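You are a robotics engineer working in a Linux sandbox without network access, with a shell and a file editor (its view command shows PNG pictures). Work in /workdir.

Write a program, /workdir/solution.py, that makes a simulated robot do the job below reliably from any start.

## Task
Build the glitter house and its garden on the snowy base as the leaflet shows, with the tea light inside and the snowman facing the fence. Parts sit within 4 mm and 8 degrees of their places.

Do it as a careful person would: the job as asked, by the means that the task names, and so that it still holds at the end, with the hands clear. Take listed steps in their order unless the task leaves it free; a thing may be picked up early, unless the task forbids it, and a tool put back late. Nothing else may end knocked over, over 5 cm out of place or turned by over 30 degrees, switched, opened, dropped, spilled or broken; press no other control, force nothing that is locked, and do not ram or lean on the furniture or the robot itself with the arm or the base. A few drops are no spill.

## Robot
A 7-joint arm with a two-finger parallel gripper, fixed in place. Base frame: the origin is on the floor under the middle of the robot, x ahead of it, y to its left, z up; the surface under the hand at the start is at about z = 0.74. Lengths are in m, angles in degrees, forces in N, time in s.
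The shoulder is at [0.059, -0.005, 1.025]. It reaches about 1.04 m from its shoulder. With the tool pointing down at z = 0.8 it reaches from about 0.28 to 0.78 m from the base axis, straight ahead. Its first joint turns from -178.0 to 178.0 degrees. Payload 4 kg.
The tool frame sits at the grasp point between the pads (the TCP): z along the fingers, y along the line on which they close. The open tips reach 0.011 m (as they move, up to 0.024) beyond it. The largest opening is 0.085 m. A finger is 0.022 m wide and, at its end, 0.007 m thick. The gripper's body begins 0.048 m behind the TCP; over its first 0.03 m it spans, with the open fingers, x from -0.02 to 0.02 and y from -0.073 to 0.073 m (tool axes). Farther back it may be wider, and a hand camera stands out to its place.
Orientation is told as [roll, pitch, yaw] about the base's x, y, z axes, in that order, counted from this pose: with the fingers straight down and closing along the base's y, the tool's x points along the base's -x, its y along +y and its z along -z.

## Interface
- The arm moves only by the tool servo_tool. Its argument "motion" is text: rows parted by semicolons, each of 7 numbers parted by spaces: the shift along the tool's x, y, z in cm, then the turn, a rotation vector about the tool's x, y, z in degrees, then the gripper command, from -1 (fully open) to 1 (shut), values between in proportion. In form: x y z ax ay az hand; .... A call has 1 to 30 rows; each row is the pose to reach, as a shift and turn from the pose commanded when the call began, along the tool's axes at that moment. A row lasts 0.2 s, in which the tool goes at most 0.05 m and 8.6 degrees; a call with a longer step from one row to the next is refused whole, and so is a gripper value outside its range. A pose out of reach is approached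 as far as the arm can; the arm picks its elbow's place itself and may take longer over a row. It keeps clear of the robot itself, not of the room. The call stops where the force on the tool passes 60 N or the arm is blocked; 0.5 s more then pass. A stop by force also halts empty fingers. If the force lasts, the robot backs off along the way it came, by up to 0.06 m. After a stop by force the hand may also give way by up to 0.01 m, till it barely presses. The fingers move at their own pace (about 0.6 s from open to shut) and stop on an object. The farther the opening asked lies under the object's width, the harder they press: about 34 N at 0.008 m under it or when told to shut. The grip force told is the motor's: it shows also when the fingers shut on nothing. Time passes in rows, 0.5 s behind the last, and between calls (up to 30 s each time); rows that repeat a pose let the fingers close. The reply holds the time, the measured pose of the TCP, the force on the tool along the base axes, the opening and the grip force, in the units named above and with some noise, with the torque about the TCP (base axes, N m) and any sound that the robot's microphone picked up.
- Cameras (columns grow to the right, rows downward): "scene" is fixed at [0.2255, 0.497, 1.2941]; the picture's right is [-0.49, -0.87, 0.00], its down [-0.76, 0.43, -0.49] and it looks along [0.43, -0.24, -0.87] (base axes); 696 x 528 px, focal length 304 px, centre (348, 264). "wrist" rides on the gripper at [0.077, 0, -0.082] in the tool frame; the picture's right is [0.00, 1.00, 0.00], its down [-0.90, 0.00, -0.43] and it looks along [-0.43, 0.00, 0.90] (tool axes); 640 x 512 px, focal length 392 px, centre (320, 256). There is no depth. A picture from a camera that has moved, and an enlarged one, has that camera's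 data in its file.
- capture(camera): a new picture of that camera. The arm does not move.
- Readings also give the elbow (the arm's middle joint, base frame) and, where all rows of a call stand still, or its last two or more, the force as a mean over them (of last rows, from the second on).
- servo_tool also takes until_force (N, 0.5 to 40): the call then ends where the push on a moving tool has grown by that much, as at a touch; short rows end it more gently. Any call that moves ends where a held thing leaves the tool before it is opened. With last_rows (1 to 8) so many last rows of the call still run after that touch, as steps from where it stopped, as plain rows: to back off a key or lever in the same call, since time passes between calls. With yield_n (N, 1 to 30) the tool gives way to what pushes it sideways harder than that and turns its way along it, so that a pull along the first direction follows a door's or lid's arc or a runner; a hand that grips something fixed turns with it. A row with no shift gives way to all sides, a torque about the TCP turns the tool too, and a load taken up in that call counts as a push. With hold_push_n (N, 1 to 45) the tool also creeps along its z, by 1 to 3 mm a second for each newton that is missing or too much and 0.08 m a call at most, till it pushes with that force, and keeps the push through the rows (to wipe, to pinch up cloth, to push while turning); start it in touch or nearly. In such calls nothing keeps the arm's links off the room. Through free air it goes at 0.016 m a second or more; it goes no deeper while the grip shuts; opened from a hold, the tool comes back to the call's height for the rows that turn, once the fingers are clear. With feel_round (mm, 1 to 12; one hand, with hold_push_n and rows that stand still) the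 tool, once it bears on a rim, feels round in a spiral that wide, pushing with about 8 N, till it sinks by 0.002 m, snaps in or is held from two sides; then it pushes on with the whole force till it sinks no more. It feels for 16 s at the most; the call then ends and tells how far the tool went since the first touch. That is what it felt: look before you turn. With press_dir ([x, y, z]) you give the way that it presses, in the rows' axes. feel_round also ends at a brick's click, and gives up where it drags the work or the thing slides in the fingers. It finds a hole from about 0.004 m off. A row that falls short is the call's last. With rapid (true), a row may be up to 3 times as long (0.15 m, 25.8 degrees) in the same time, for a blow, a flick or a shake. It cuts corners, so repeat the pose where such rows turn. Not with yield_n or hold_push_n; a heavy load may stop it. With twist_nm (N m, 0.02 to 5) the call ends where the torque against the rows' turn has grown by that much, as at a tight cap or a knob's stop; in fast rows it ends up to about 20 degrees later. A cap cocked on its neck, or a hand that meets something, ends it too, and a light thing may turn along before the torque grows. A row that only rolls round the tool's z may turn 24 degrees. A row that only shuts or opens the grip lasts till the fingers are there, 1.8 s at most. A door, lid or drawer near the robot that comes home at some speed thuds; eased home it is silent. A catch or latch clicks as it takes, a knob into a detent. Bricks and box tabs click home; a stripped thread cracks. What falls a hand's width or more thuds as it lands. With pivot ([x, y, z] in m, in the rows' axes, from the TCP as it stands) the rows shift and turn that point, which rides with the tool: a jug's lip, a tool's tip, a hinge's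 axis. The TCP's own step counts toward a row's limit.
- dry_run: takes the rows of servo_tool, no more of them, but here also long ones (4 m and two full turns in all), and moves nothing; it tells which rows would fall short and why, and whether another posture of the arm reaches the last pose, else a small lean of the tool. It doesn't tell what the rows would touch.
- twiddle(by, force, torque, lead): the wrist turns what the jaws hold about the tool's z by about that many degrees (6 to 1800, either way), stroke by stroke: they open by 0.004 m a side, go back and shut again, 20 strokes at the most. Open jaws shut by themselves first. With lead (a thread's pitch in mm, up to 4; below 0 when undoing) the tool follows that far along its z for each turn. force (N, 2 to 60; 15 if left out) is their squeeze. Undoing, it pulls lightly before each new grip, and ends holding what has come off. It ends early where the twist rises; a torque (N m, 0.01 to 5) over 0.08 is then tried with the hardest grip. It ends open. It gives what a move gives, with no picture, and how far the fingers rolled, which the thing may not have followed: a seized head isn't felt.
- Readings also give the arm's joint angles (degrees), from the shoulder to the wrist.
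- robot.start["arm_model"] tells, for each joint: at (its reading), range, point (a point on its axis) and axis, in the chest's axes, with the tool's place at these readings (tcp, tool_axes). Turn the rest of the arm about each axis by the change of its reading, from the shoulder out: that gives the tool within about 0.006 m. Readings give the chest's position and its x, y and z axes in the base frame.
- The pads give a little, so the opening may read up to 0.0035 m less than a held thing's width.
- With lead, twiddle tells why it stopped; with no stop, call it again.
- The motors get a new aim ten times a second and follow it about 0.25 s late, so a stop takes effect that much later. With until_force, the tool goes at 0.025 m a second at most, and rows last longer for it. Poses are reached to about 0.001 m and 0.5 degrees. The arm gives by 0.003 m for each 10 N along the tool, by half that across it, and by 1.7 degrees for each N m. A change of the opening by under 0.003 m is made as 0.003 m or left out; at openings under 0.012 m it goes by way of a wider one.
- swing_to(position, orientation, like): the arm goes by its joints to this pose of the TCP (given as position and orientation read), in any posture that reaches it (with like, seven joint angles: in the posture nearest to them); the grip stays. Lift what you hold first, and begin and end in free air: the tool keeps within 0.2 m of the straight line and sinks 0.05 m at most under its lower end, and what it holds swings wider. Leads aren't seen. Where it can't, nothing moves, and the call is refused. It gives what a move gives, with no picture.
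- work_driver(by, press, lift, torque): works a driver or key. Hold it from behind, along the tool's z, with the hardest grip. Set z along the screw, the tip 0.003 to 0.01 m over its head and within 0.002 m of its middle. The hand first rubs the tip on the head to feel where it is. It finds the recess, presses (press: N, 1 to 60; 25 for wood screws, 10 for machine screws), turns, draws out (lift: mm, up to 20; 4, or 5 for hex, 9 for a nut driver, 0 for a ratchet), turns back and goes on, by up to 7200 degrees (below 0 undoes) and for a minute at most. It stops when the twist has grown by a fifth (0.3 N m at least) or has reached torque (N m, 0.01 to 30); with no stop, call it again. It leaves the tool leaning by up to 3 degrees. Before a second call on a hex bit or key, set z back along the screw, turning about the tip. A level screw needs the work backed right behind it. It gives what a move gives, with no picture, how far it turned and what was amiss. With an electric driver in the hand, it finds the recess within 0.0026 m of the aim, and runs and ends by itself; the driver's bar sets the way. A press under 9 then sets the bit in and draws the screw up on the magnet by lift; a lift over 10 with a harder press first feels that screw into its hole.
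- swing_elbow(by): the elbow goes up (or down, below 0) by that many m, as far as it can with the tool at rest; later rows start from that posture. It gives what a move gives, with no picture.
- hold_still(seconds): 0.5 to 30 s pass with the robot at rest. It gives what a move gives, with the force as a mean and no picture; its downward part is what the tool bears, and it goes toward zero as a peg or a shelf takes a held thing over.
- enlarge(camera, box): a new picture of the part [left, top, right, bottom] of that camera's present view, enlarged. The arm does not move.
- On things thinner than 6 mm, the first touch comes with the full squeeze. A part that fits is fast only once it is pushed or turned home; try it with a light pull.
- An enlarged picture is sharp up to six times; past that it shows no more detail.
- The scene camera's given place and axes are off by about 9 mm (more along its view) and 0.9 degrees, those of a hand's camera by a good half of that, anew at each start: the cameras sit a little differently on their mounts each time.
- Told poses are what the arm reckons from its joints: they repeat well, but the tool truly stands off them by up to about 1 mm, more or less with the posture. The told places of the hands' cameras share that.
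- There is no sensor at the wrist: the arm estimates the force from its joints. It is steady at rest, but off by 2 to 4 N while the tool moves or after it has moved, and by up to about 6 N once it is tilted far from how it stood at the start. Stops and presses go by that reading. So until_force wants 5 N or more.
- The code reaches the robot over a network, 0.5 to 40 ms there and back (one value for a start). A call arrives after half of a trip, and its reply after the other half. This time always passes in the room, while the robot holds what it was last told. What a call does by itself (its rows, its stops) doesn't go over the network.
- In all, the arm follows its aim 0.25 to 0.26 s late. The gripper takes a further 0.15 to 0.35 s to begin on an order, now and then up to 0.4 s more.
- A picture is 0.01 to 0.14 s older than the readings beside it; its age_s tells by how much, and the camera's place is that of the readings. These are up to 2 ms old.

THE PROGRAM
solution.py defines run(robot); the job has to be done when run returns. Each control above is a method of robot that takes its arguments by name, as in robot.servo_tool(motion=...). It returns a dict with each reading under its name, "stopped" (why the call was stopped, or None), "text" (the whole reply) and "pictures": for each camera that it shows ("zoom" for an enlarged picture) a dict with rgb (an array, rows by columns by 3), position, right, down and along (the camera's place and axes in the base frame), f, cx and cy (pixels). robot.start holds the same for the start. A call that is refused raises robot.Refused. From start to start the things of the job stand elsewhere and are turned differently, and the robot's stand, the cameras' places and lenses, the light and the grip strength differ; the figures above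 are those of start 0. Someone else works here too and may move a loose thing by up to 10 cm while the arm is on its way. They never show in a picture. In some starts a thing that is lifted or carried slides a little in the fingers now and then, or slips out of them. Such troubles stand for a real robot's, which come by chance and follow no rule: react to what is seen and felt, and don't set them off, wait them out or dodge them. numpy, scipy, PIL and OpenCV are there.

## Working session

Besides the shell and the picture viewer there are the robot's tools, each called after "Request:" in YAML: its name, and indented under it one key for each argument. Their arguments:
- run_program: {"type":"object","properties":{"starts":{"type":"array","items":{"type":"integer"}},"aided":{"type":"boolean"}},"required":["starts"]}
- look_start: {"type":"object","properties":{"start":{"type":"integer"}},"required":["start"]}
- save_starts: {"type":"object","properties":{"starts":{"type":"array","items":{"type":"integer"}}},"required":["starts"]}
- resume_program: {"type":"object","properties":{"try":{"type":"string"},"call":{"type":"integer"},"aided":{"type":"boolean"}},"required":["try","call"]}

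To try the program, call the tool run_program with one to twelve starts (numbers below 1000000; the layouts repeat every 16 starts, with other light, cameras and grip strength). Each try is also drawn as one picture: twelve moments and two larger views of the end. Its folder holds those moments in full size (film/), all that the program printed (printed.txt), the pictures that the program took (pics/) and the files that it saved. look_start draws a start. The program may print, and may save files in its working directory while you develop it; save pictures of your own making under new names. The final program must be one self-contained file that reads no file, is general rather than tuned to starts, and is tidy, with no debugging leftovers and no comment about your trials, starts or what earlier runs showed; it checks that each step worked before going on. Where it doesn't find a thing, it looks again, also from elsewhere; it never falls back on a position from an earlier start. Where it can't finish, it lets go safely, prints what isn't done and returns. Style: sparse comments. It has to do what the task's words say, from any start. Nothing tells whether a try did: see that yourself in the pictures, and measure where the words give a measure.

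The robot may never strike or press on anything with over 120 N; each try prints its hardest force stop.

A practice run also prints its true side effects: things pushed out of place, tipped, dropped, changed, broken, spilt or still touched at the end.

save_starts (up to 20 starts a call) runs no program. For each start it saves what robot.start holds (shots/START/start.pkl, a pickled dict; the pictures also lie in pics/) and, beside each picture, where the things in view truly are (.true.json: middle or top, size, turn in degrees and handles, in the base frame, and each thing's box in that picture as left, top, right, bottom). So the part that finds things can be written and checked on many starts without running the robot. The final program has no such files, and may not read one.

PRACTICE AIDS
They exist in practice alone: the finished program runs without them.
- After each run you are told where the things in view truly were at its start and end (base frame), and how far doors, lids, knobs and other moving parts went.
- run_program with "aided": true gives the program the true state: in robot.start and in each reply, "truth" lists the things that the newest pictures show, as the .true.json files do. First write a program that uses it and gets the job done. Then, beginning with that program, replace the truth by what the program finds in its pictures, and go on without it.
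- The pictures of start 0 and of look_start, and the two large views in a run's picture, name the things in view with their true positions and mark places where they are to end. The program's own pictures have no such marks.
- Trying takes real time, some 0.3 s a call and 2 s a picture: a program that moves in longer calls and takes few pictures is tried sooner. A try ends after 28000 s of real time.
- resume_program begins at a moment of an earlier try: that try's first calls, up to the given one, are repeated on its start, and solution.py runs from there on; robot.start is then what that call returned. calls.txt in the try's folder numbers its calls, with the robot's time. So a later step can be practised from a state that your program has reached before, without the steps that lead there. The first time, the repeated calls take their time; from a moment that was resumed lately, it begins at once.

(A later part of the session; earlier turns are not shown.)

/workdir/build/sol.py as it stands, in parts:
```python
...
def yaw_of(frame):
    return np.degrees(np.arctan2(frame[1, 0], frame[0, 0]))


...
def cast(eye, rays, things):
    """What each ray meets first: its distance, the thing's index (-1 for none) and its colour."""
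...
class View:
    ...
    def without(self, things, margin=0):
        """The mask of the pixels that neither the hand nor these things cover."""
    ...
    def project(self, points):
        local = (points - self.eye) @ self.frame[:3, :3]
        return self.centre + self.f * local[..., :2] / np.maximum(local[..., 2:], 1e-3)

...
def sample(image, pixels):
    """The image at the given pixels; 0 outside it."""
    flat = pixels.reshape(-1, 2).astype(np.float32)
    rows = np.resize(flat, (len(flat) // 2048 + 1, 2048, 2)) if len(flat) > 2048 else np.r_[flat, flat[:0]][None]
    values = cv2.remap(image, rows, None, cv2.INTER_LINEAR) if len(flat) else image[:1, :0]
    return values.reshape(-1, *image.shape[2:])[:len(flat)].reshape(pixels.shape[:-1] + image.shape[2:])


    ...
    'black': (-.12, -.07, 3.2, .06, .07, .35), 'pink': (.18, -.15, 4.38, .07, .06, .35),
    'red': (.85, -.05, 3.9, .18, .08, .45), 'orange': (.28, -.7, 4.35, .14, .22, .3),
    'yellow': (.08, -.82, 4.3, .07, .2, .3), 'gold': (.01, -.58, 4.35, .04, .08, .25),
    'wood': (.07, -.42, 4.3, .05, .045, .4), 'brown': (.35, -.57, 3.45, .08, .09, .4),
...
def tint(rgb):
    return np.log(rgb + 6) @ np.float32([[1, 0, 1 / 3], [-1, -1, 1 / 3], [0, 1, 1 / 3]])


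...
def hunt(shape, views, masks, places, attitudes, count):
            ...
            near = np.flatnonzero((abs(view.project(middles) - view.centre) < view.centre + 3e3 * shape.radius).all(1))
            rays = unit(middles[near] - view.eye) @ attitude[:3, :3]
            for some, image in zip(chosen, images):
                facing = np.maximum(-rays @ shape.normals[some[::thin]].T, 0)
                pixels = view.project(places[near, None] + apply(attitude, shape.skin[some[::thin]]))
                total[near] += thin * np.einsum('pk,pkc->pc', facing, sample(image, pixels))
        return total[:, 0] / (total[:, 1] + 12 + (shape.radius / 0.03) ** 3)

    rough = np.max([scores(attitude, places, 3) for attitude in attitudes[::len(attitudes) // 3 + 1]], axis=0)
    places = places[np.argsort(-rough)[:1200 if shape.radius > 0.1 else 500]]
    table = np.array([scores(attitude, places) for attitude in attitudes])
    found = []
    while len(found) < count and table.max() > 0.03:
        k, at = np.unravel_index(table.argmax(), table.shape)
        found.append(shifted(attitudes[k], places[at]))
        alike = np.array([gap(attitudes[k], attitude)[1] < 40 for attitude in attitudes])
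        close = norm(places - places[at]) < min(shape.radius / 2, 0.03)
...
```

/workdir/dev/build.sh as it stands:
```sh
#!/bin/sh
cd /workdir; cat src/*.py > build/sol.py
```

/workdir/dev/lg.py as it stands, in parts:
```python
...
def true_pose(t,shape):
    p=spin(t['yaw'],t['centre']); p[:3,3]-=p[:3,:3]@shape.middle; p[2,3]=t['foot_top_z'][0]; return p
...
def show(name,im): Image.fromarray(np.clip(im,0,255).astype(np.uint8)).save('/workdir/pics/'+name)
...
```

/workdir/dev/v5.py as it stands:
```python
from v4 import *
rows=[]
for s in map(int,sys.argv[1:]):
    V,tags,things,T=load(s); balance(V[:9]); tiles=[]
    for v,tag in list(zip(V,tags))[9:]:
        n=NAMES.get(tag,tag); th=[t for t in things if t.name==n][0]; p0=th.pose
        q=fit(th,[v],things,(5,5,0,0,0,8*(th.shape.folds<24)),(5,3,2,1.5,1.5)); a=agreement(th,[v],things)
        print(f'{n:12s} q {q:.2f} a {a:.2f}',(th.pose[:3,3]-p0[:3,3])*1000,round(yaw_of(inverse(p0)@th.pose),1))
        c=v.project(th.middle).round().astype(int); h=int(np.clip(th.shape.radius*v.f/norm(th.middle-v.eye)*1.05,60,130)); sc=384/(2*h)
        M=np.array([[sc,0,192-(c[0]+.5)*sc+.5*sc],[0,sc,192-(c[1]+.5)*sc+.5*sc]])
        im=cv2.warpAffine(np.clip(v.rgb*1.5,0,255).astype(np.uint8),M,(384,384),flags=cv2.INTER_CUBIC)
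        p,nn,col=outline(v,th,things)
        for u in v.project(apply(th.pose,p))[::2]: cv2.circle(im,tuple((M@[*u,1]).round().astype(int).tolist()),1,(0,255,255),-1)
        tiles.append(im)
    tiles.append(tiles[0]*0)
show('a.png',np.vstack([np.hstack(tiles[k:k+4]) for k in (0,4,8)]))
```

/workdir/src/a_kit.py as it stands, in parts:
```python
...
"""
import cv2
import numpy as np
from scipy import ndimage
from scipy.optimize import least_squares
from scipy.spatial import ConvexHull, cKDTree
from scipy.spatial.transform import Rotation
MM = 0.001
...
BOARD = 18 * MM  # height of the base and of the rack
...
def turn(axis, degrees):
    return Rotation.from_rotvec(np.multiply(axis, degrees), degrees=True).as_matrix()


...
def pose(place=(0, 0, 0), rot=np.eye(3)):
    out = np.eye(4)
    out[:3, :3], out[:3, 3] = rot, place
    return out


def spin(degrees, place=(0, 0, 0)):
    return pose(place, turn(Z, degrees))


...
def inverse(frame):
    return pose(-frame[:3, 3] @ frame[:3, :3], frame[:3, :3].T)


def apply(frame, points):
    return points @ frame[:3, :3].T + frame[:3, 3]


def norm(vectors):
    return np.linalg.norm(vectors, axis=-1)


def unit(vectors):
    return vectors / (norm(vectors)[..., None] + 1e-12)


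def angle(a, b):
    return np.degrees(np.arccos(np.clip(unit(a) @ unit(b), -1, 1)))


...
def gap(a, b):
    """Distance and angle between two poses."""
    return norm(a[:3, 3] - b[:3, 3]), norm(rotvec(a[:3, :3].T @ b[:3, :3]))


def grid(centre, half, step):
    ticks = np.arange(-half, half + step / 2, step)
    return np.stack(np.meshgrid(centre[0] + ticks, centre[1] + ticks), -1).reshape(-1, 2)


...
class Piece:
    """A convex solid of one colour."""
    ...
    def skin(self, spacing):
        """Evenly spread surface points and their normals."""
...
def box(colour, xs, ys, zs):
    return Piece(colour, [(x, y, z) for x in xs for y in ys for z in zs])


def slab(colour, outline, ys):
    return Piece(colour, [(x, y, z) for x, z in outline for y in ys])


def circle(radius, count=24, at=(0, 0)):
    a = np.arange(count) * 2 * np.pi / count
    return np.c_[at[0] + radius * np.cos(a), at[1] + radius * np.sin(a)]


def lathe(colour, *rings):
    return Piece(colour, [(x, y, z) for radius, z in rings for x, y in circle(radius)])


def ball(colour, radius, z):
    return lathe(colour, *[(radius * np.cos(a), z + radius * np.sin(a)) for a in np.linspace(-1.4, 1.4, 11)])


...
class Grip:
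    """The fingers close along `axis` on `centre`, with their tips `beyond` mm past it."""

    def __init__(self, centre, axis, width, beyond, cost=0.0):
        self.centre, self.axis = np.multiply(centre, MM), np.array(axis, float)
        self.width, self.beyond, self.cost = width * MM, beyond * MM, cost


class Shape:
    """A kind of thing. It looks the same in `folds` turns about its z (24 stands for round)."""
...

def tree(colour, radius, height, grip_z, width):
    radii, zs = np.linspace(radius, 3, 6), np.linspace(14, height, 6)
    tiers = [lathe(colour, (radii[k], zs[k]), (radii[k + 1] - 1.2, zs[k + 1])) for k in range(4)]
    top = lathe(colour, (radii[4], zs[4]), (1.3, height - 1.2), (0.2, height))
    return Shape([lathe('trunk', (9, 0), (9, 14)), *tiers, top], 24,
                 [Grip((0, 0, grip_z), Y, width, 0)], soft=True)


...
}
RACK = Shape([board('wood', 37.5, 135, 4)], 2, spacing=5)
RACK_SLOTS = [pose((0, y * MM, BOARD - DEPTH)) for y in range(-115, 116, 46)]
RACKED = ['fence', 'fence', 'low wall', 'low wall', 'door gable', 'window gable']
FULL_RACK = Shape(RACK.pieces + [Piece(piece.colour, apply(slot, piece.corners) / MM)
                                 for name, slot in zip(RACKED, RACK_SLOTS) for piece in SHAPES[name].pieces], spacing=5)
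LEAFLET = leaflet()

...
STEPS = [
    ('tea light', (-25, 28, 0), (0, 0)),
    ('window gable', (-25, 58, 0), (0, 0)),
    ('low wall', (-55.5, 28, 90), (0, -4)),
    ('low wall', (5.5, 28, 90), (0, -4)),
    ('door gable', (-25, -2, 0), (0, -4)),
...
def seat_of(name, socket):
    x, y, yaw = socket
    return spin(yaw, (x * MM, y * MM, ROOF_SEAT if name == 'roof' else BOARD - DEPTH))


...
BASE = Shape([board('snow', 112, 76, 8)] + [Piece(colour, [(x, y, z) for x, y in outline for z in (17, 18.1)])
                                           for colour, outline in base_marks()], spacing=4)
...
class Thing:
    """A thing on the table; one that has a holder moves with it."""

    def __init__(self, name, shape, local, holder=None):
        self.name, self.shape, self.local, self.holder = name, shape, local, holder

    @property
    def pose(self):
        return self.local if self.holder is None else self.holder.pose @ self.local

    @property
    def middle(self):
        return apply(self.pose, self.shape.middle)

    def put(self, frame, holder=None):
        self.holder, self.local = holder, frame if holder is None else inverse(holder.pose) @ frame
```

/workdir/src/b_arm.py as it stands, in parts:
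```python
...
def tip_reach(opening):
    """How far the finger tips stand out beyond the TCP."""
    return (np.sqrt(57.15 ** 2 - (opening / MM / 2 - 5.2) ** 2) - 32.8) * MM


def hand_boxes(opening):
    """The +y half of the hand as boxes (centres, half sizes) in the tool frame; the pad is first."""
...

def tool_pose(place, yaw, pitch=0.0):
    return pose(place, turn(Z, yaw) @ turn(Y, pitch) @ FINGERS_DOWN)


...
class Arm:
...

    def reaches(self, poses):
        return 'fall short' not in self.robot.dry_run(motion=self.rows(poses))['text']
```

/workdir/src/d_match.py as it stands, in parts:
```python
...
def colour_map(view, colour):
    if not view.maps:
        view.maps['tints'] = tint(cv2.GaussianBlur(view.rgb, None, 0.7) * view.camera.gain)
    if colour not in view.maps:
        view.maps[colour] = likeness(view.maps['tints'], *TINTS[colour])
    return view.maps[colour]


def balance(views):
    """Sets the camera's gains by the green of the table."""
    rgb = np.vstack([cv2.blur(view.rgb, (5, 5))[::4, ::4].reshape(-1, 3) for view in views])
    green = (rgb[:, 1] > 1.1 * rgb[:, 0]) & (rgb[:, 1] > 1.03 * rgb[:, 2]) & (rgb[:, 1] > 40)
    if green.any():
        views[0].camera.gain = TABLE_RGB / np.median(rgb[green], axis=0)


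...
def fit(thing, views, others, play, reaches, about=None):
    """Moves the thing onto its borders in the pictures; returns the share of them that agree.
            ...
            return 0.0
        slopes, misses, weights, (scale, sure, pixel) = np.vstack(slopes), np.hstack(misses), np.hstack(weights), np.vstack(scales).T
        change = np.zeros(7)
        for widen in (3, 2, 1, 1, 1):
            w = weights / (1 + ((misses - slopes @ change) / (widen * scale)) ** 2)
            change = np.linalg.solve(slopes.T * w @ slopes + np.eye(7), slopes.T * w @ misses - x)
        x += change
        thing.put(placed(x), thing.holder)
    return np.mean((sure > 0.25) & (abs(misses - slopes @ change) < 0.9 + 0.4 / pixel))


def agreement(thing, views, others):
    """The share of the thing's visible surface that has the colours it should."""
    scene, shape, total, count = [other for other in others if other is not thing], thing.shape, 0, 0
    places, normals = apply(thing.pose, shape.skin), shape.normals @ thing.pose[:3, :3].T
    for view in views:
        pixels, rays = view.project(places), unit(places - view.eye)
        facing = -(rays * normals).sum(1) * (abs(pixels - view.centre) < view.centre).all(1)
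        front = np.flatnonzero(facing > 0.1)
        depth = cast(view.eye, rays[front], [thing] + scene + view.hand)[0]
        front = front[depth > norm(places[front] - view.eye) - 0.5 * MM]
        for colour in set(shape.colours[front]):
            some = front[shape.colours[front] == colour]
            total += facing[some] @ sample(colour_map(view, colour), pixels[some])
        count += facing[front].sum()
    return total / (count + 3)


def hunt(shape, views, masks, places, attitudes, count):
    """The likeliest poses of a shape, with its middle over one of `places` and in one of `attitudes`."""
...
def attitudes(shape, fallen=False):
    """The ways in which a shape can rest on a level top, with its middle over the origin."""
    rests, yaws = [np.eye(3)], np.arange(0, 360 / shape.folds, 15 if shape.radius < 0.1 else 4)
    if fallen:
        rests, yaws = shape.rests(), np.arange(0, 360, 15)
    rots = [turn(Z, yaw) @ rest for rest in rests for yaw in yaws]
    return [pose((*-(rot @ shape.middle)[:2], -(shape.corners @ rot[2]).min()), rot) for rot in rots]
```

View /workdir/pics/a.png

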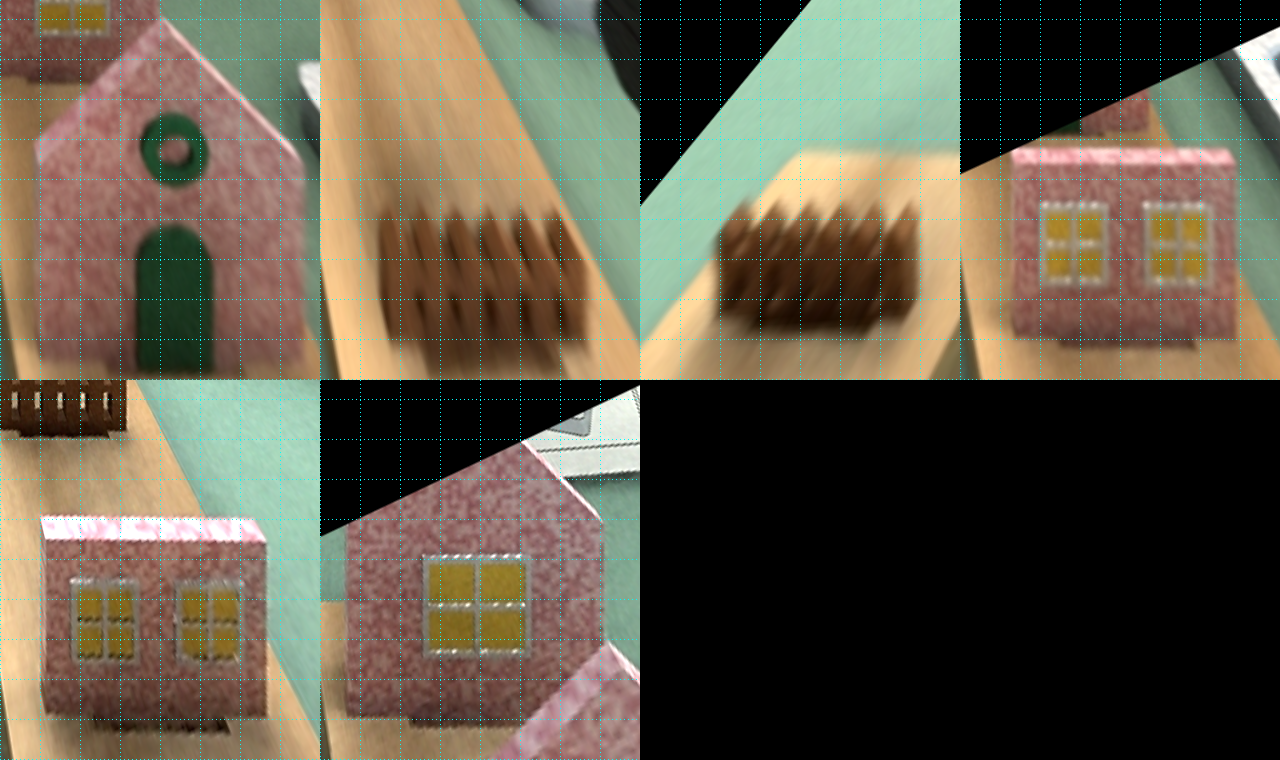

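```bash
cd /workdir
python3 - <<'E'
p='/workdir/src/a_kit.py'; s=open(p).read()
s=s.replace("from scipy.spatial import ConvexHull, cKDTree","from scipy.spatial import ConvexHull")
s=s.replace("import cv2\n","from functools import cache\n\nimport cv2\n")
s=s.replace('''    """The fingers close along `axis` on `centre`, with their tips `beyond` mm past it."""

    def __init__(self, centre, axis, width, beyond, cost=0.0):
        self.centre, self.axis = np.multiply(centre, MM), np.array(axis, float)
        self.width, self.beyond, self.cost = width * MM, beyond * MM, cost
''','''    """The fingers close along `axis` on `centre`, with their tips `beyond` mm past it (the first is best)."""

    def __init__(self, centre, axis, width, beyond, cost=0.0):
        self.centre, self.axis = np.multiply(centre, MM), np.array(axis, float)
        self.width, self.beyond, self.cost = width * MM, np.multiply(beyond, MM), cost
''')
a=s.index("def tree("); b=s.index("RACK = Shape(")
s=s[:a].rstrip()+'''

    @cache
    def rests(self):
        """The turns that bring it from upright to the other ways in which it can lie."""
        centre = np.average([p.centre for p in self.pieces], axis=0, weights=[p.hull.volume for p in self.pieces])
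        planes = np.unique(ConvexHull(self.corners).equations.round(4), axis=0)
        heights = -(planes[:, :3] @ centre + planes[:, 3])
        downs = [-Z]
        for down, height in sorted(zip(planes[:, :3], heights), key=lambda pair: pair[1]):
            steady = height <= heights[planes[:, :3] @ down > 0.95].min() + 1e-6
            twins = np.array([turn(Z, 360 * k / self.folds) @ down for k in range(self.folds)])
            if steady and not (self.panel and height > 5 * MM) and (twins @ np.transpose(downs)).max() < 0.9:
                downs.append(down)
        return [turn(unit(np.cross(down, -Z) + 1e-6 * X), angle(down, -Z)) for down in downs[1:]]


def tree(colour, radius, height, grip_z, width):
    radii, zs = np.linspace(radius, 3, 6), np.linspace(14, height, 6)
    tiers = [lathe(colour, (radii[k], zs[k]), (radii[k + 1] - 1.2, zs[k + 1])) for k in range(4)]
    top = lathe(colour, (radii[4], zs[4]), (1.3, height - 1.2), (0.2, height))
    return Shape([lathe('trunk', (9, 0), (9, 14)), *tiers, top], 24,
                 [Grip((0, 0, grip_z), Y, width, [0])], soft=True)


def panel(colour, pieces, folds, grips, width, z):
    """A flat part with a tab. It is held by its faces, or by its edges when it lies flat."""
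    by_edges = Grip((0, 0, z), X, width, np.arange(1, -10, -1), 4)
    return Shape([box(colour, (-15, 15), (-1.5, 1.5), (0, 11))] + pieces, folds, grips + [by_edges], panel=True)


def window(x, z, half_x, half_z):
    return box('yellow', (x - half_x, x + half_x), (-1.7, 1.7), (z - half_z, z + half_z))


def gable(pieces, folds, places):
    face = slab('pink', [(-32, 11), (32, 11), (32, 59), (0, 91), (-32, 59)], (-1.5, 1.5))
    grips = [Grip((s * x, 0, z), Y, 3, [8, 5], x / 20) for x, z in places for s in ((-1, 1) if x else (1,))]
    return panel('pink', [face] + pieces, folds, grips, 64, 40)


def roof():
    pieces = [box('pink', (-8, 8), (-8, 8), (42, 66.5)), box('snow', (-8.3, 8.3), (-8.3, 8.3), (66.5, 68))]
    for s in (-1, 1):
        pieces.append(slab('red', [(0, 42), (0, 45.5), (42 * s, 3.5), (42 * s, 0)], (-39, 39)))
        pieces.append(slab('snow', [(0, 45.5), (0, 46.1), (16 * s, 30.1), (16 * s, 29.5)], (-39, 39)))
    return Shape(pieces, 2, [Grip((0, 0, 59), axis, 16, [10, 6, 2, -2]) for axis in (X, Y)])


def snowman():
    nose = Piece('orange', [(0, -14.2, 45)] + [(x, -8.3, z) for x, z in circle(1.7, 8, (0, 45))])
    pieces = [box('grey', (-9, 9), (-9, 9), (0, 13)), ball('snow', 12.2, 24.5), ball('snow', 8.8, 43.5),
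              lathe('red', (8, 34.5), (8, 38)), lathe('black', (8.4, 50.5), (8.4, 52)),
              lathe('black', (6, 52), (6, 61)), nose]
    return Shape(pieces, 1, [Grip((0, 0, 24.5), turn(Z, a)[:, 0], 24.4, [9, 5, 2]) for a in range(0, 180, 15)])


def fence():
    pickets = [slab('brown', [(x - 2.7, 11), (x + 2.7, 11), (x + 2.7, 32.5), (x, 36), (x - 2.7, 32.5)], (-1.5, 1.5))
               for x in np.linspace(-21.8, 21.8, 6)]
    rails = [box('brown', (-24, 24), (-1.4, 1.4), zs) for zs in ((11, 16.5), (26, 30))]
    grips = [Grip((x, 0, 28), Y, 3, [11, 8, 5], abs(x) / 20) for x in (0, -8.7, 8.7, -15, 15)]
    return panel('brown', pickets + rails, 2, grips, 49, 22)


def leaflet():
    return Shape([Piece('paper', [(x, y + dy, z) for x in (-210, 210) for y, z in ((0, 0), (189, 265))
                                  for dy in (0, 4)])], spacing=9)


SHAPES = {
    'tea light': Shape([lathe('shade', (18.5, 0), (18.5, 22.4)), lathe('cream', (18.4, 22.4), (18, 23)),
                        lathe('orange', (2, 23), (4, 29), (0.5, 40))], 24,
                       [Grip((0, 0, 19), Y, 37, [6.5, 4, 1, -2]), Grip((0, 0, 12), Y, 37, [6, 3], 2)]),
    'window gable': gable([window(0, 39, 11.3, 11)], 2, [(0, 74), (12, 70), (21, 60)]),
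    'door gable': gable([slab('dark green', circle(8.3, 16, (0, 64)), (-3, 3)),
                         slab('dark green', [(-9.5, 11), (9.5, 11), *circle(9.5, 16, (0, 34.5))], (-2, 2))], 1,
                        [(0, 82), (12, 76), (22, 58)]),
    'low wall': panel('pink', [box('pink', (-27.5, 27.5), (-1.5, 1.5), (11, 55)),
                               window(-13, 33.5, 6.8, 8.3), window(13, 33.5, 6.8, 8.3)], 2,
                      [Grip((x, 0, 44), Y, 3, [10, 5, 0], abs(x) / 20) for x in (0, -10, 10)], 55, 33),
    'roof': roof(),
    'green tree': tree('green', 19, 91, 41, 24.6),
    'gold tree': tree('gold', 16, 74, 35, 21.0),
    'blue tree': tree('blue', 14, 61, 30, 18.8),
    'present': Shape([box('red', (-10, 10), (-10, 10), (0, 28)), box('yellow', (-2, 2), (-10.1, 10.1), (0.2, 28.1)),
                      box('yellow', (-10.1, 10.1), (-2, 2), (0.2, 28.1))], 4,
                     [Grip((0, 0, 20), axis, 20, [7, 4, 1, -2]) for axis in (X, Y)], spacing=2),
    'snowman': snowman(),
    'lamp post': Shape([lathe('wood', (9, 0), (9, 14.5)), lathe('black', (5, 14.5), (3, 20)),
                        lathe('black', (3, 20), (3, 51)), lathe('yellow', (7, 51), (7, 64)),
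                        lathe('black', (7.9, 64), (1.5, 70))], 24,
                       [Grip((0, 0, 60), Y, 15.6, [10, 5, 1, -2])], spacing=2),
    'fence': fence(),
}
'''+s[b:]
a=s.index("FULL_RACK ="); b=s.index("LEAFLET = leaflet()")
s=s[:a]+s[b:]
s=s.rstrip()+'''

    @property
    def tilt(self):
        return angle(self.pose[:3, 2], Z)

    @property
    def cloud(self):
        return apply(self.pose, self.shape.cloud)

    def off(self, goal):
        """Distance and angle from a goal, or from the nearest pose that looks the same."""
        distance = norm(self.middle - apply(goal, self.shape.middle))
        if self.shape.folds == 24:
            return distance, angle(self.pose[:3, 2], goal[:3, 2])
        return distance, min(gap(self.pose, twin)[1] for twin in self.shape.twins(goal))
'''
s=s.replace('''    @cache
    def rests(self):''','''    def twins(self, frame):
        return [frame @ spin(360 * k / self.folds) for k in range(self.folds)]

    @cache
    def rests(self):''')
open(p,'w').write(s)

p='/workdir/src/b_arm.py'; s=open(p).read()
s=s.replace('''def tool_pose(''','''@cache
def hand_cloud(millimetres):
    """Points on the hand's surface at this opening."""
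    points = []
    for centre, half in zip(*hand_boxes(millimetres * MM)):
        counts = (2 * half / (3 * MM if centre[2] > -0.03 else 6 * MM)).astype(int) + 2
        cube = np.stack(np.meshgrid(*[np.linspace(-1, 1, n) for n in counts]), -1).reshape(-1, 3)
        points.append(centre + half * cube[abs(cube).max(1) == 1])
    points = np.vstack(points)
    return np.vstack([points[points[:, 1] >= 0] * (1, side, 1) for side in (-1, 1)])


class Hold:
    """One way to hold a shape; `tool` is the tool's pose in the shape's frame."""

    def __init__(self, grip, side, tilt, beyond):
        y, z = grip.axis * side, turn(grip.axis, tilt) @ -Z
        self.tool = pose(grip.centre - z * (tip_reach(grip.width) - beyond), np.c_[np.cross(y, z), y, z])
        self.grip, self.opening = grip, grip.width + 11 * MM
        self.cost = grip.cost + min((grip.beyond[0] - beyond) / (5 * MM), 2)

    def fits(self, shape):
        """Whether the pads alone touch the shape."""
        points = apply(inverse(self.tool), shape.cloud)
        points[:, 1] = abs(points[:, 1])
        centres, halves = hand_boxes(self.grip.width)
        gaps = (abs(points[:, None] - centres) - halves).max(2).min(0)
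        return gaps[0] > (-2.5 if shape.soft else -0.6) * MM and gaps[1:].min() > 2 * MM


@cache
def holds(shape):
    ways = [Hold(grip, side, tilt, beyond) for grip in shape.grips for side in (1, -1)
            for tilt in range(-70, 71, 10) for beyond in grip.beyond]
    return [hold for hold in ways if hold.fits(shape)]


def tool_pose(''')
s=s.replace('''

    def reaches(self, poses):
        return 'fall short' not in self.robot.dry_run(motion=self.rows(poses))['text']
''','\n')
open(p,'w').write(s.rstrip()+'\n')

p='/workdir/src/d_match.py'; s=open(p).read()
s=s.replace("return np.mean((sure > 0.25) & (abs(misses - slopes @ change) < 0.9 + 0.4 / pixel))","return np.sum((sure > 0.25) & (abs(misses - slopes @ change) < 0.9 + 0.4 / pixel)) / (len(sure) + 6)")
s=s.replace("total += facing[some] @ sample(colour_map(view, colour), pixels[some])","total += facing[some] @ sample(colour_map(view, colour), pixels[some, None] + circle(1, 4)).max(1)")
open(p,'w').write(s)
E
cat > src/e_bench.py <<'E'


# ---------------------------------------------------------------- what stands where

class Relief:
    """The heights over the table in 1 mm cells, widened by each of several margins."""
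    MARGINS = (1.5, 4, 8, 14)
    SIZE = 1300

    def __init__(self, bench, things):
        self.corner = bench.corner
        boards, others = np.zeros((self.SIZE,) * 2, np.float32), bench.clutter.copy()
        for thing in things:
            flat = thing.name in ('base', 'rack')
            for piece in thing.shape.pieces[:1] if flat else thing.shape.pieces:
                self.draw(boards if flat else others, piece, thing.pose)
        self.maps, done = [], 0
        for margin in self.MARGINS:
            for k in range(done, int(margin)):
                kernel = cv2.getStructuringElement(cv2.MORPH_CROSS if k % 2 else cv2.MORPH_RECT, (3, 3))
                boards, others = cv2.dilate(boards, kernel), cv2.dilate(others, kernel)
            done = int(margin)
            self.maps.append(np.maximum(np.maximum(boards, 0) + 0.4 * MM, (others + margin * MM) * (others > 0)))

    def cells(self, points):
        return np.clip(((points[:, :2] - self.corner[:2]) / MM).astype(int), 0, self.SIZE - 1)

    def draw(self, heights, piece, frame):
        cells = self.cells(apply(frame, piece.corners))
        patch = tuple(slice(a, b + 1) for a, b in zip(cells.min(0), cells.max(0)))
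        normals = piece.planes[:, :3] @ frame[:3, :3].T + 1e-9 * Z
        offsets = piece.planes[:, 3] + normals @ (self.corner - frame[:3, 3])
        z = -((np.mgrid[patch].transpose(1, 2, 0) + 0.5) * MM @ normals[:, :2].T + offsets) / normals[:, 2]
        top, bottom = z[..., normals[:, 2] > 0].min(2), z[..., normals[:, 2] < 0].max(2)
        heights[patch] = np.maximum(heights[patch], np.where(top > bottom, top, 0))

    def rise(self, points, grade=-1):
        """How far the points must go up to be clear by the margin of this grade."""
        return (self.maps[grade][tuple(self.cells(points).T)] + self.corner[2] - points[:, 2]).max()

    def crowding(self, points):
        """A cost that grows as the points come nearer to things."""
        for grade, cost in ((3, 0), (2, 0.4), (1, 1.5), (0, 5)):
            if self.rise(points, grade) <= 0:
                return cost
        return np.inf


class Bench:
    """The table and all that is known to stand on it."""
    GOOD = 0.42  # least product of fitting borders and fitting colours

    def __init__(self, base):
        self.base, self.rack, self.leaflets = Thing('base', BASE, base), None, []
        self.parts = [Thing(name, SHAPES[name], None) for name, _, _ in STEPS]
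        self.lost = set(self.parts)
        self.corner = base[:3, 3] - Relief.SIZE * MM / 2 * (X + Y)
        self.clutter = np.zeros((Relief.SIZE,) * 2, np.float32)
        self.top = None

    @property
    def level(self):
        return self.base.pose[2, 3]

    def things(self, but=()):
        known = [self.base, self.rack] + self.leaflets + [part for part in self.parts if part not in self.lost]
        return [thing for thing in known if thing is not None and thing not in but]

    def relief(self, but=()):
        self.corner[2] = self.level
        return Relief(self, self.things(but))

    def places(self, around=None, half=0.65, step=4 * MM):
        """Points on the table top, or on the base or rack where these cover it."""
        points = grid(self.base.pose[:2, 3] if around is None else around, half, step)
        points = points[(points @ self.top[:, :2].T + self.top[:, 2]).max(1) < 0]
        points = np.c_[points, np.full(len(points), self.level)]
        for thing in filter(None, (self.base, self.rack)):
            over = abs(apply(inverse(thing.pose), points))[:, :2] < thing.shape.corners.max(0)[:2]
            points[over.all(1), 2] = self.level + BOARD
        return points

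    def map_top(self, views):
        """Outlines the table by its green."""
        points = grid(self.base.pose[:2, 3], 0.65, 5 * MM)
        points, side = np.c_[points, np.full(len(points), self.level)], round(len(points) ** 0.5)
        green = np.max([sample(colour_map(view, 'table'), view.project(points)) for view in views], axis=0)
        green = ndimage.binary_opening(green.reshape(side, side) > 0.6, iterations=3).ravel()
        self.top = ConvexHull(np.vstack([points[green], self.base.cloud])[:, :2]).equations

    def map_clutter(self, views):
        """Marks the room that no picture shows to be free, where unknown things stand."""
        masks = []
        for view in views:
            strange = (colour_map(view, 'table') < 0.1) * view.without(self.things(), 4)
            strange = cv2.morphologyEx(strange.astype(np.float32), cv2.MORPH_OPEN, np.ones((3, 3)))
            masks.append(np.dstack([strange, (1 - strange) * view.free]))
        places = self.places(step=3 * MM)
        places = places[(places[:, :2] @ self.top[:, :2].T + self.top[:, 2]).max(1) < -8 * MM]
        cells = np.clip(((places - self.corner)[:, :2] / MM).astype(int), 0, Relief.SIZE - 1)
        self.clutter[:] = 0
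        for height in np.arange(5, 120, 10) * MM:
            strange, free = sum(sample(mask, view.project(places + height * Z)) for view, mask in zip(views, masks)).T
            filled = (strange > 0.9) & (free < 0.1)
            places, cells = places[filled], cells[filled]
            self.clutter[tuple(cells.T)] = height + 5 * MM
        self.clutter = cv2.dilate(self.clutter, np.ones((3, 3)))

    def match(self, thing, views, play, reaches=(5, 3, 2, 1.5), about=None, but=()):
        others = self.things(but)
        play = np.multiply(play, (1, 1, 1, 1, 1, thing.shape.folds < 24 or thing.tilt > 20))
        return fit(thing, views, others, play, reaches, about) * agreement(thing, views, others)

    def confirm(self, thing, views, play, **options):
        """Corrects a thing's pose if it is seen about where it was."""
        before = thing.local
        seen = self.match(thing, views, play, **options) >= self.GOOD
        if not seen:
            thing.local = before
        return seen

    def best(self, thing, views, guesses, play, reaches, but=()):
        """The best match that comes of any guess, and its pose."""
        trials = [Thing(thing.name, thing.shape, guess) for guess in guesses]
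        return max([(self.match(trial, views, play, reaches, but=[thing, *but]), trial.pose) for trial in trials],
                   key=lambda pair: pair[0], default=(0, None))

    def find_leaflets(self, views):
        places = self.places(step=12 * MM)
        places = np.vstack([places, places + 0.1 * unit(self.base.pose[:3, 3] * (1, 1, 0))])
        places[:, 2] = self.level
        for _ in range(2):
            leaflet = Thing('leaflet', LEAFLET, None)
            guesses = hunt(LEAFLET, views, [view.without(self.things()) for view in views], places,
                           attitudes(LEAFLET), 3)
            likely, leaflet.local = self.best(leaflet, views, guesses, (20, 20, 0, 0, 0, 8), (20, 14, 8, 5, 3))
            if likely > 0.2:
                self.leaflets.append(leaflet)

    def racked(self):
        return [part for part in self.parts if part.holder is self.rack is not None and part not in self.lost]

    def find_rack(self, views, places=None):
        """Finds the rack together with its panels: among `places`, or else where it was."""
        if self.rack is None:
            load = list(zip(RACKED, RACK_SLOTS))
        else:
            load = [(part.name, part.local) for part in self.racked()]
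        shape = Shape(RACK.pieces + [Piece(piece.colour, apply(slot, piece.corners) / MM)
                                     for name, slot in load for piece in SHAPES[name].pieces], spacing=5)
        but = [self.rack] + self.racked()
        if places is None:
            guesses, reaches = [self.rack.pose], (5, 3, 2)
        else:
            masks = [view.without(self.things(but)) for view in views]
            places = np.c_[places[:, :2], np.full(len(places), self.level)]
            guesses, reaches = hunt(shape, views, masks, places, attitudes(shape), 3), (10, 6, 4, 3)
        likely, frame = self.best(Thing('rack', shape, None), views, guesses, (8, 8, 0, 0, 0, 4), reaches, but)
        if likely < self.GOOD:
            return False
        if self.rack is None:
            self.rack = Thing('rack', RACK, frame)
            for name, slot in load[::-1]:
                part = next(part for part in self.parts if part.name == name and part in self.lost)
                part.put(frame @ slot, self.rack)
                self.lost.remove(part)
        self.rack.put(frame)
        return True

    def slots(self, but):
        """The empty slots of the rack and of the base, each with its holder."""
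        slots = [(slot, self.rack) for slot in RACK_SLOTS if self.rack]
        slots += [(seat_of(name, socket), self.base) for name, socket, _ in STEPS if SHAPES[name].panel]
        taken = [part.pose[:3, 3] for part in self.parts if part not in self.lost and part is not but]
        return [(slot, holder) for slot, holder in slots
                if all(norm((holder.pose @ slot)[:3, 3] - place) > 0.015 for place in taken)]

    def find(self, part, views, places, fallen=True):
        """Looks for a part among `places`, standing or lying."""
        shape = part.shape
        masks = [view.without(self.things([part, self.base, self.rack]), 1) for view in views]
        if shape.panel:
            guesses = [Thing(part.name, shape, slot, holder) for slot, holder in self.slots(part)]
            guesses = [guess.pose for guess in guesses if agreement(guess, views, self.things([part])) > 0.5]
        else:
            guesses = hunt(shape, views, masks, places, attitudes(shape), 4)
        likely, frame = self.best(part, views, guesses, (5, 5, 0, 0, 0, 10), (6, 4, 3, 2))
        if fallen and likely < 0.7:
            guesses = hunt(shape, views, masks, places, attitudes(shape, fallen=True), 6)
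            lying = self.best(part, views, guesses, (5, 5, 4, 10, 10, 10), (8, 6, 4, 3, 2, 2))
            likely, frame = lying if lying[0] > likely + 0.05 else (likely, frame)
        if likely >= self.GOOD:
            part.put(frame)
            self.lost.discard(part)
        return likely >= self.GOOD


def turn_to_nose(snowman, views):
    """Turns the snowman's model so that its nose lies on orange; says whether the nose was seen."""
    nose = snowman.shape.pieces[-1].skin(0.7 * MM)[0]
    frames, scores = [snowman.pose @ spin(yaw) for yaw in range(0, 360, 6)], []
    for frame in frames:
        places, trial = apply(frame, nose), Thing('snowman', snowman.shape, frame)
        scores.append(0)
        for view in views:
            seen = cast(view.eye, unit(places - view.eye), [trial] + view.hand)[2] == 'orange'
            scores[-1] += sample(colour_map(view, 'orange'), view.project(places[seen])).sum() / len(nose)
    if max(scores) > 0.2:
        snowman.put(frames[np.argmax(scores)], snowman.holder)
    return max(scores) > 0.2
E
dev/build.sh; cat > dev/v7.py <<'E'
from v4 import *
for n,sh in SHAPES.items():
    t=time.time(); print(n,len(holds(sh)),[ (r.T@-Z).round(2).tolist() for r in sh.rests()],round(time.time()-t,1))
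tiles=[]
for s in map(int,sys.argv[1:]):
    V,tags,things,T=load(s); S=V[:9]; balance(S); t0=time.time()
    b=Bench(things[-1].pose); b.map_top(S); b.find_leaflets(S); t1=time.time()
    print(s,'leaflets',len(b.leaflets),'rack',b.find_rack(S,b.places(step=.008)),round(t1-t0),round(time.time()-t1)); t1=time.time()
    pl=b.places()
    for p in sorted(b.parts,key=lambda p:-p.shape.radius):
        if p in b.lost: b.find(p,S,pl,False)
    sn=[p for p in b.parts if p.name=='snowman'][0]; print('nose',turn_to_nose(sn,S),turn_to_nose(sn,V[16:17]))
    print([(p.name[:6],min((round(norm(p.pose[:3,3]-t.pose[:3,3])*1000,1),round(p.off(t.pose)[1])) for t in things if t.name==p.name)) if p not in b.lost else p.name+' LOST' for p in b.parts].__repr__().replace('np.float64',''),round(time.time()-t1)); t1=time.time()
    b.map_clutter(S); t2=time.time(); r=b.relief(); print(round(t2-t1,1),round(time.time()-t2,2))
    tiles.append(cv2.applyColorMap(np.clip(r.maps[0][::2,::2]*1700,0,255).astype(np.uint8),cv2.COLORMAP_TURBO)[::-1,::-1,::-1])
show('a.png',np.vstack([np.hstack(tiles[:2]),np.hstack(tiles[2:])]))
E
cd dev; python3 v7.py 3 5 9 10
```

```text
tea light 180 [[-0.99, -0.13, -0.0], [-0.69, -0.09, 0.71], [0.0, -0.0, 1.0]] 0.2
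window gable 594 [[0.0, -1.0, 0.0]] 0.9
door gable 472 [[-0.0, -1.0, -0.02], [-0.0, 1.0, -0.02]] 0.9
low wall 584 [[0.0, -1.0, -0.0]] 0.6
roof 232 [[0.89, -0.0, 0.46], [-0.59, -0.56, 0.58], [-0.59, 0.56, 0.58], [0.0, -0.58, 0.81], [0.0, -0.0, 1.0], [0.0, -1.0, -0.0], [-1.0, -0.0, -0.0]] 0.8
green tree 30 [[-0.97, -0.13, 0.2], [-0.81, -0.11, -0.58], [-0.73, -0.1, 0.67], [0.0, -0.0, 1.0]] 0.1
gold tree 30 [[-0.97, -0.13, 0.21], [-0.89, -0.12, -0.44], [-0.73, -0.1, 0.67], [0.0, -0.0, 1.0]] 0.1
blue tree 30 [[-0.97, -0.13, 0.23], [-0.93, -0.12, -0.33], [0.0, -0.0, 1.0]] 0.0
present 240 [[-1.0, -0.0, -0.0], [0.0, -0.0, 1.0], [-0.89, -0.0, -0.45]] 0.2
snowman 966 [[-0.79, -0.6, 0.14], [0.79, -0.6, 0.14], [-0.13, 0.98, 0.14], [-0.09, -0.99, -0.1], [0.0, -0.0, 1.0]] 1.0
lamp post 120 [[-0.99, -0.13, 0.02], [-0.68, -0.09, 0.73], [0.0, -0.0, 1.0]] 0.1
fence 756 [[0.0, -1.0, -0.0]] 0.5
3 leaflets 0 rack True 9 10
nose True True
[('tea li', ((1.4), 0)), ('window', ((0.9), 0)), ('low wa', ((1.2), 0)), ('low wa', ((0.8), 0)), ('door g', ((1.5), 0)), ('roof', ((1.3), 0)), ('blue t', ((1.4), 0)), ('gold t', ((1.5), 0)), ('green ', ((1.5), 0)), 'present LOST', ('snowma', ((1.3), 1)), ('lamp p', ((1.3), 0)), ('fence', ((1.3), 0)), ('fence', ((0.9), 0))] 15
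0.1 0.09
5 leaflets 0 rack True 10 9
nose True True
[('tea li', ((0.9), 0)), ('window', ((1.3), 0)), ('low wa', ((1.6), 0)), ('low wa', ((1.0), 0)), ('door g', ((0.8), 0)), ('roof', ((1.4), 0)), ('blue t', ((0.8), 0)), ('gold t', ((0.9), 0)), ('green ', ((1.2), 0)), ('presen', ((0.9), 0)), ('snowma', ((1.1), 145)), ('lamp p', ((1.1), 0)), ('fence', ((0.5), 0)), ('fence', ((1.3), 0))] 14
0.1 0.06
9 leaflets 0 rack True 10 10
nose True True
[('tea li', ((1.1), 0)), ('window', ((1.3), 0)), ('low wa', ((1.7), 0)), ('low wa', ((1.2), 0)), ('door g', ((1.5), 0)), ('roof', ((1.3), 0)), ('blue t', ((1.2), 0)), ('gold t', ((1.4), 0)), ('green ', ((1.2), 0)), ('presen', ((1.3), 0)), ('snowma', ((1.5), 5)), ('lamp p', ((1.0), 0)), ('fence', ((1.3), 0)), ('fence', ((1.5), 0))] 15
0.1 0.08
10 leaflets 0 rack True 9 8
nose True True
[('tea li', ((0.4), 0)), ('window', ((1.3), 0)), ('low wa', ((1.1), 0)), ('low wa', ((1.4), 0)), ('door g', ((0.7), 0)), ('roof', ((1.0), 0)), ('blue t', ((1.1), 0)), ('gold t', ((0.7), 0)), ('green ', ((1.2), 0)), ('presen', ((0.8), 0)), ('snowma', ((1.7), 156)), ('lamp p', ((0.4), 0)), ('fence', ((1.7), 0)), ('fence', ((1.0), 0))] 14
0.1 0.06
```

View /workdir/pics/a.png

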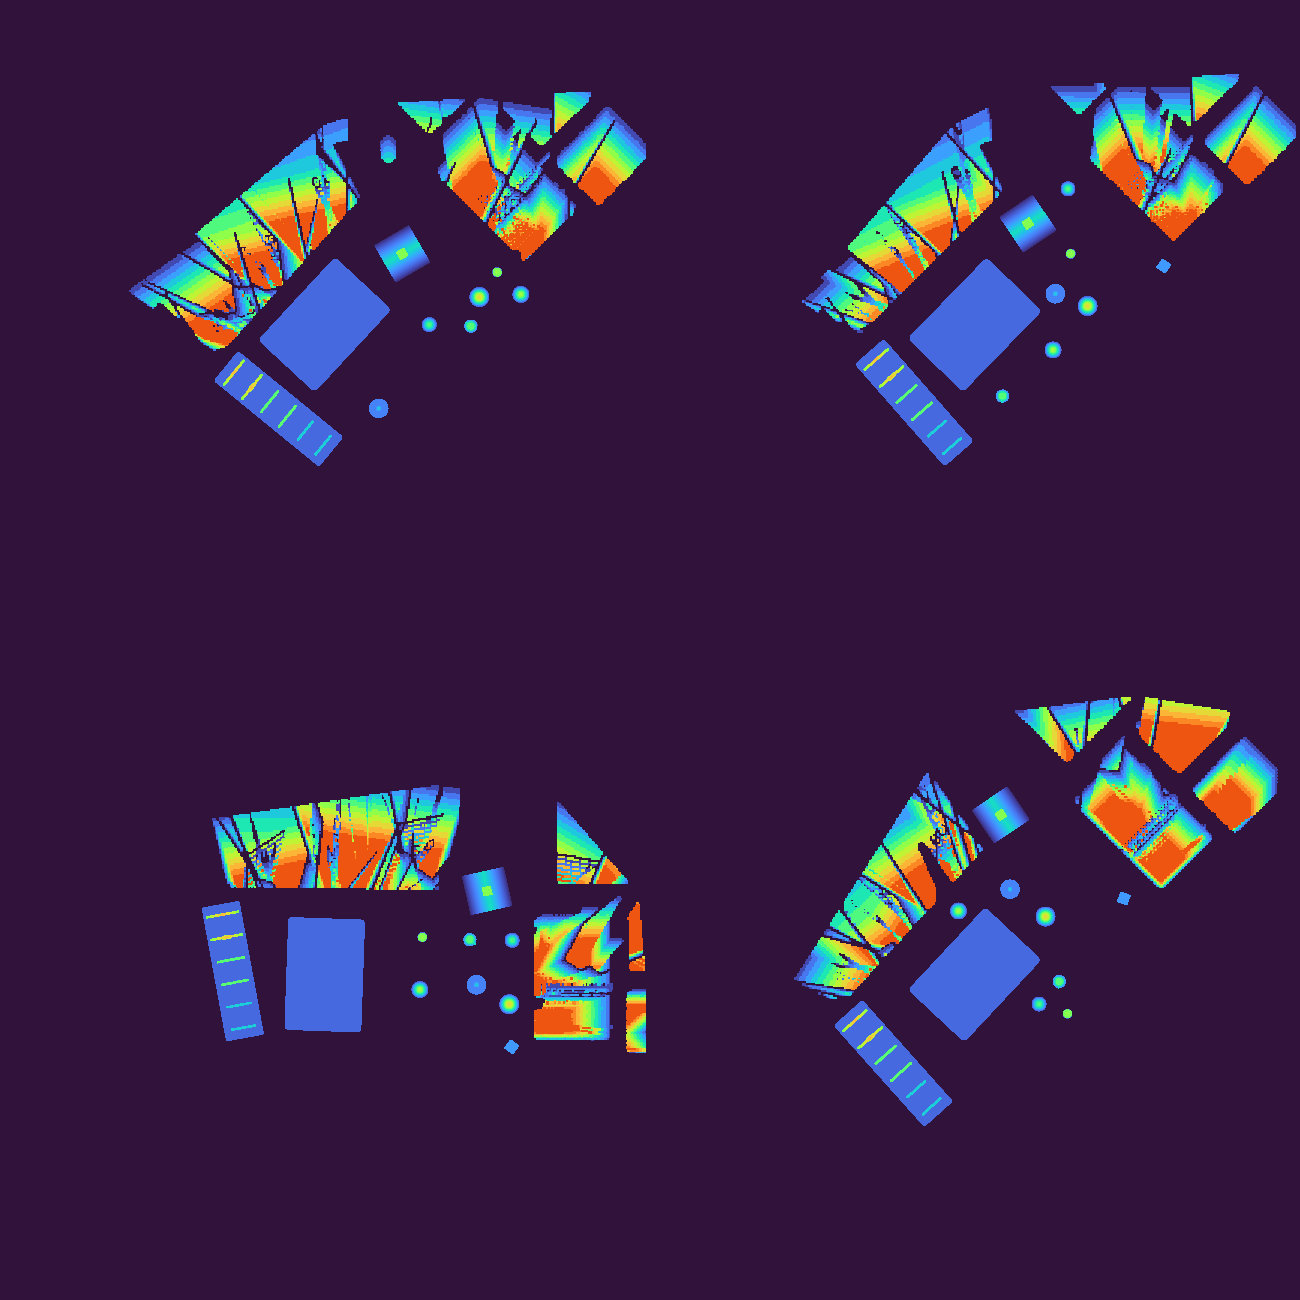

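```bash
cd /workdir; python3 - <<'E'
p='/workdir/src/a_kit.py'; s=open(p).read()
a=s.index("        planes = np.unique(ConvexHull(self.corners)"); b=s.index("        return [turn(unit(np.cross(down")
s=s[:a]+'''        downs = [-Z]
        for down in np.unique(ConvexHull(self.corners).equations[:, :3].round(4), axis=0):
            side = unit(np.cross(down, (1, 2, 3)))
            rocked = down + circle(0.15, 12) @ [side, np.cross(down, side)]
            heights = ((self.corners - centre) @ unit(np.vstack([down, rocked])).T).max(0)
            twins = np.array([twin[:3, :3] @ down for twin in self.twins(np.eye(4))])
            if heights[0] < heights.min() + 0.1 * MM and (twins @ np.transpose(downs)).max() < 0.9:
                downs.append(down)
'''+s[b:]
s=s.replace("nose = Piece('orange',","nose = Piece('carrot',")
open(p,'w').write(s)
p='/workdir/src/d_match.py'; s=open(p).read()
s=s.replace("for attitude in attitudes[::len(attitudes) // 3 + 1]]","for attitude in attitudes[::3]]")
s=s.replace("""'orange': (.28, -.7, 4.35, .14, .22, .3),
""","""'orange': (.24, -.88, 4.35, .08, .15, .3),
    'carrot': (.5, -.6, 4.15, .15, .15, .35),
""")
open(p,'w').write(s)
p='/workdir/src/e_bench.py'; s=open(p).read()
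s=s.replace("(1 - strange) * view.free]","(1 - strange) * view.without([], 6)]").replace("== 'orange'","== 'carrot'").replace("colour_map(view, 'orange')","colour_map(view, 'carrot')")
s=s.replace("self.clutter = cv2.dilate(self.clutter, np.ones((3, 3)))","self.clutter = cv2.erode(cv2.dilate(self.clutter, np.ones((15, 15))), np.ones((13, 13)))")
s=s.replace("""        places = self.places(step=12 * MM)
        places = np.vstack([places, places + 0.1 * unit(self.base.pose[:3, 3] * (1, 1, 0))])
        places[:, 2] = self.level
""","""        places = self.places(step=15 * MM, beyond=0.1) * (1, 1, 0) + self.level * Z
""").replace("def places(self, around=None, half=0.65, step=4 * MM):","def places(self, around=None, half=0.65, step=4 * MM, beyond=0.0):").replace("self.top[:, 2]).max(1) < 0]","self.top[:, 2]).max(1) < beyond]")
s=s.replace("""        places = self.places(step=3 * MM)
        places = places[(places[:, :2] @ self.top[:, :2].T + self.top[:, 2]).max(1) < -8 * MM]
""","""        places = self.places(step=3 * MM, beyond=-8 * MM)
""")
open(p,'w').write(s)
E
dev/build.sh; cat > dev/v8.py <<'E'
from v4 import *
import sol
for n,sh in SHAPES.items(): print(n,[ (r.T@-Z).round(2).tolist() for r in sh.rests()])
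ob=Bench.best
def best(self,thing,views,guesses,play,reaches,but=()):
    if thing.name in('leaflet','present'):
        for g in guesses:
            t=Thing(thing.name,thing.shape,g); o=self.things([thing]); q=fit(t,views,o,play,reaches); print('   ',thing.name,g[:2,3].round(3).tolist(),round(yaw_of(g)),'->',t.pose[:2,3].round(3).tolist(),round(yaw_of(t.pose)),round(q,2),round(agreement(t,views,o),2))
    return ob(self,thing,views,guesses,play,reaches,but)
Bench.best=best
tiles=[]
for s in (3,5,9,10):
    V,tags,things,T=load(s); S=V[:9]; balance(S); t0=time.time()
    b=Bench(things[-1].pose); b.map_top(S); b.find_leaflets(S); print(round(time.time()-t0),[(n,true_pose(l[0],LEAFLET)[:2,3].round(3).tolist(),l[0]['yaw'],l[0]['size']) for n,l in T.items() if 'leaflet' in n])
    if s==3:
        b.find_rack(S,b.places(step=.01)); b.find(b.parts[5],S,b.places(),False); b.find(b.parts[9],S,b.places(),False)
    sn=[t for t in things if t.name=='snowman'][0]
    for v in V[:9]+[V[16]]:
        u=v.project(apply(sn.pose,np.array([0,-.0105,.045])))
        if (abs(u-v.centre)<v.centre-30).all():
            c=u.round().astype(int); im=v.rgb[c[1]-20:c[1]+20,c[0]-20:c[0]+20]; tiles.append(cv2.resize(im*1.5,(200,200),interpolation=cv2.INTER_NEAREST))
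            tt=tint(cv2.GaussianBlur(im,None,.7)*v.camera.gain)[15:25,15:25].reshape(-1,3); print(tt[(tt[:,0]-tt[:,1]).argmax()].round(2).tolist().__repr__()[:200].replace('000000','') if 0 else ' '.join(f'{x:.2f}' for x in tt[(tt[:,0]-tt[:,1]).argmax()]),end=' | ')
    print()
while len(tiles)%7: tiles.append(tiles[0]*0)
show('a.png',np.vstack([np.hstack(tiles[k:k+7]) for k in range(0,len(tiles),7)]))
E
cd dev; python3 v8.py
```

```text
tea light [[-0.99, -0.13, -0.0], [-0.69, -0.09, 0.71]]
window gable [[-1.0, -0.0, -0.0], [-0.71, -0.0, 0.71], [-0.54, -0.0, -0.84], [-0.01, -1.0, -0.0]]
door gable [[-1.0, -0.0, -0.0], [-0.71, -0.0, 0.71], [-0.54, -0.0, -0.84], [-0.07, -1.0, 0.01], [-0.07, 1.0, 0.01], [0.54, -0.0, -0.84], [0.71, -0.0, 0.71], [1.0, -0.0, -0.0]]
low wall [[-1.0, -0.0, -0.0], [-0.03, -1.0, -0.0], [0.0, -0.0, 1.0], [0.66, -0.0, -0.75]]
roof [[-0.89, -0.0, 0.46], [-0.59, -0.56, 0.58], [-0.59, 0.56, 0.58], [0.0, -1.0, -0.0], [0.0, -0.58, 0.81], [0.0, -0.0, 1.0]]
green tree [[-0.97, -0.13, 0.2]]
gold tree [[-0.97, -0.13, 0.21]]
blue tree [[-0.97, -0.13, 0.23]]
present [[-1.0, -0.0, -0.0], [-0.01, -0.01, 1.0]]
snowman [[-0.98, -0.13, 0.14], [-0.92, 0.38, 0.14], [-0.79, -0.61, 0.05], [-0.6, 0.79, 0.14], [-0.13, 0.98, 0.14], [-0.09, -0.99, -0.1], [0.0, -0.0, 1.0], [0.38, 0.92, 0.14], [0.5, -0.87, -0.0], [0.79, 0.6, 0.14], [0.92, -0.38, 0.14], [0.98, 0.13, 0.14]]
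lamp post [[-0.99, -0.13, -0.0]]
fence [[-1.0, -0.0, -0.0], [-0.76, -0.0, -0.65], [0.0, -1.0, -0.0], [0.0, -0.0, 1.0]]
11 [('glitter house leaflet', [0.615, 0.466], -42.0, [0.42, 0.193, 0.265])]
    present [0.86, 0.27] 60 -> [0.858, 0.268] 50 0.6 0.5
    present [0.584, 0.002] 0 -> [0.588, 0.003] 0 0.17 0.27
    present [0.572, 0.002] 45 -> [0.571, -0.003] 41 0.12 0.28
    present [0.448, 0.566] 30 -> [0.449, 0.564] 42 0.07 0.24
0.32 -0.28 4.41 | 0.23 -0.35 4.13 | 0.46 -0.59 3.95 | 
11 [('glitter house leaflet', [0.599, 0.557], -45.0, [0.42, 0.193, 0.265])]
0.46 -0.57 4.17 | 0.30 -0.39 3.65 | 0.41 -0.42 3.42 | 0.42 -0.59 4.31 | 0.57 -1.01 4.14 | 0.54 -0.75 3.86 | 0.37 -0.60 3.98 | 
11 [('glitter house leaflet', [0.758, 0.145], -91.0, [0.42, 0.193, 0.265])]
0.19 -0.30 4.34 | 0.18 -0.18 4.55 | 0.43 -0.43 4.49 | 0.38 -0.51 4.37 | 
11 [('glitter house leaflet', [0.43, 0.635], -42.0, [0.42, 0.193, 0.265])]
0.31 -0.41 4.07 | 0.20 -0.29 3.93 | 0.21 -0.23 4.44 | -0.10 -0.16 4.02 | 0.10 -0.27 3.86 | 
```

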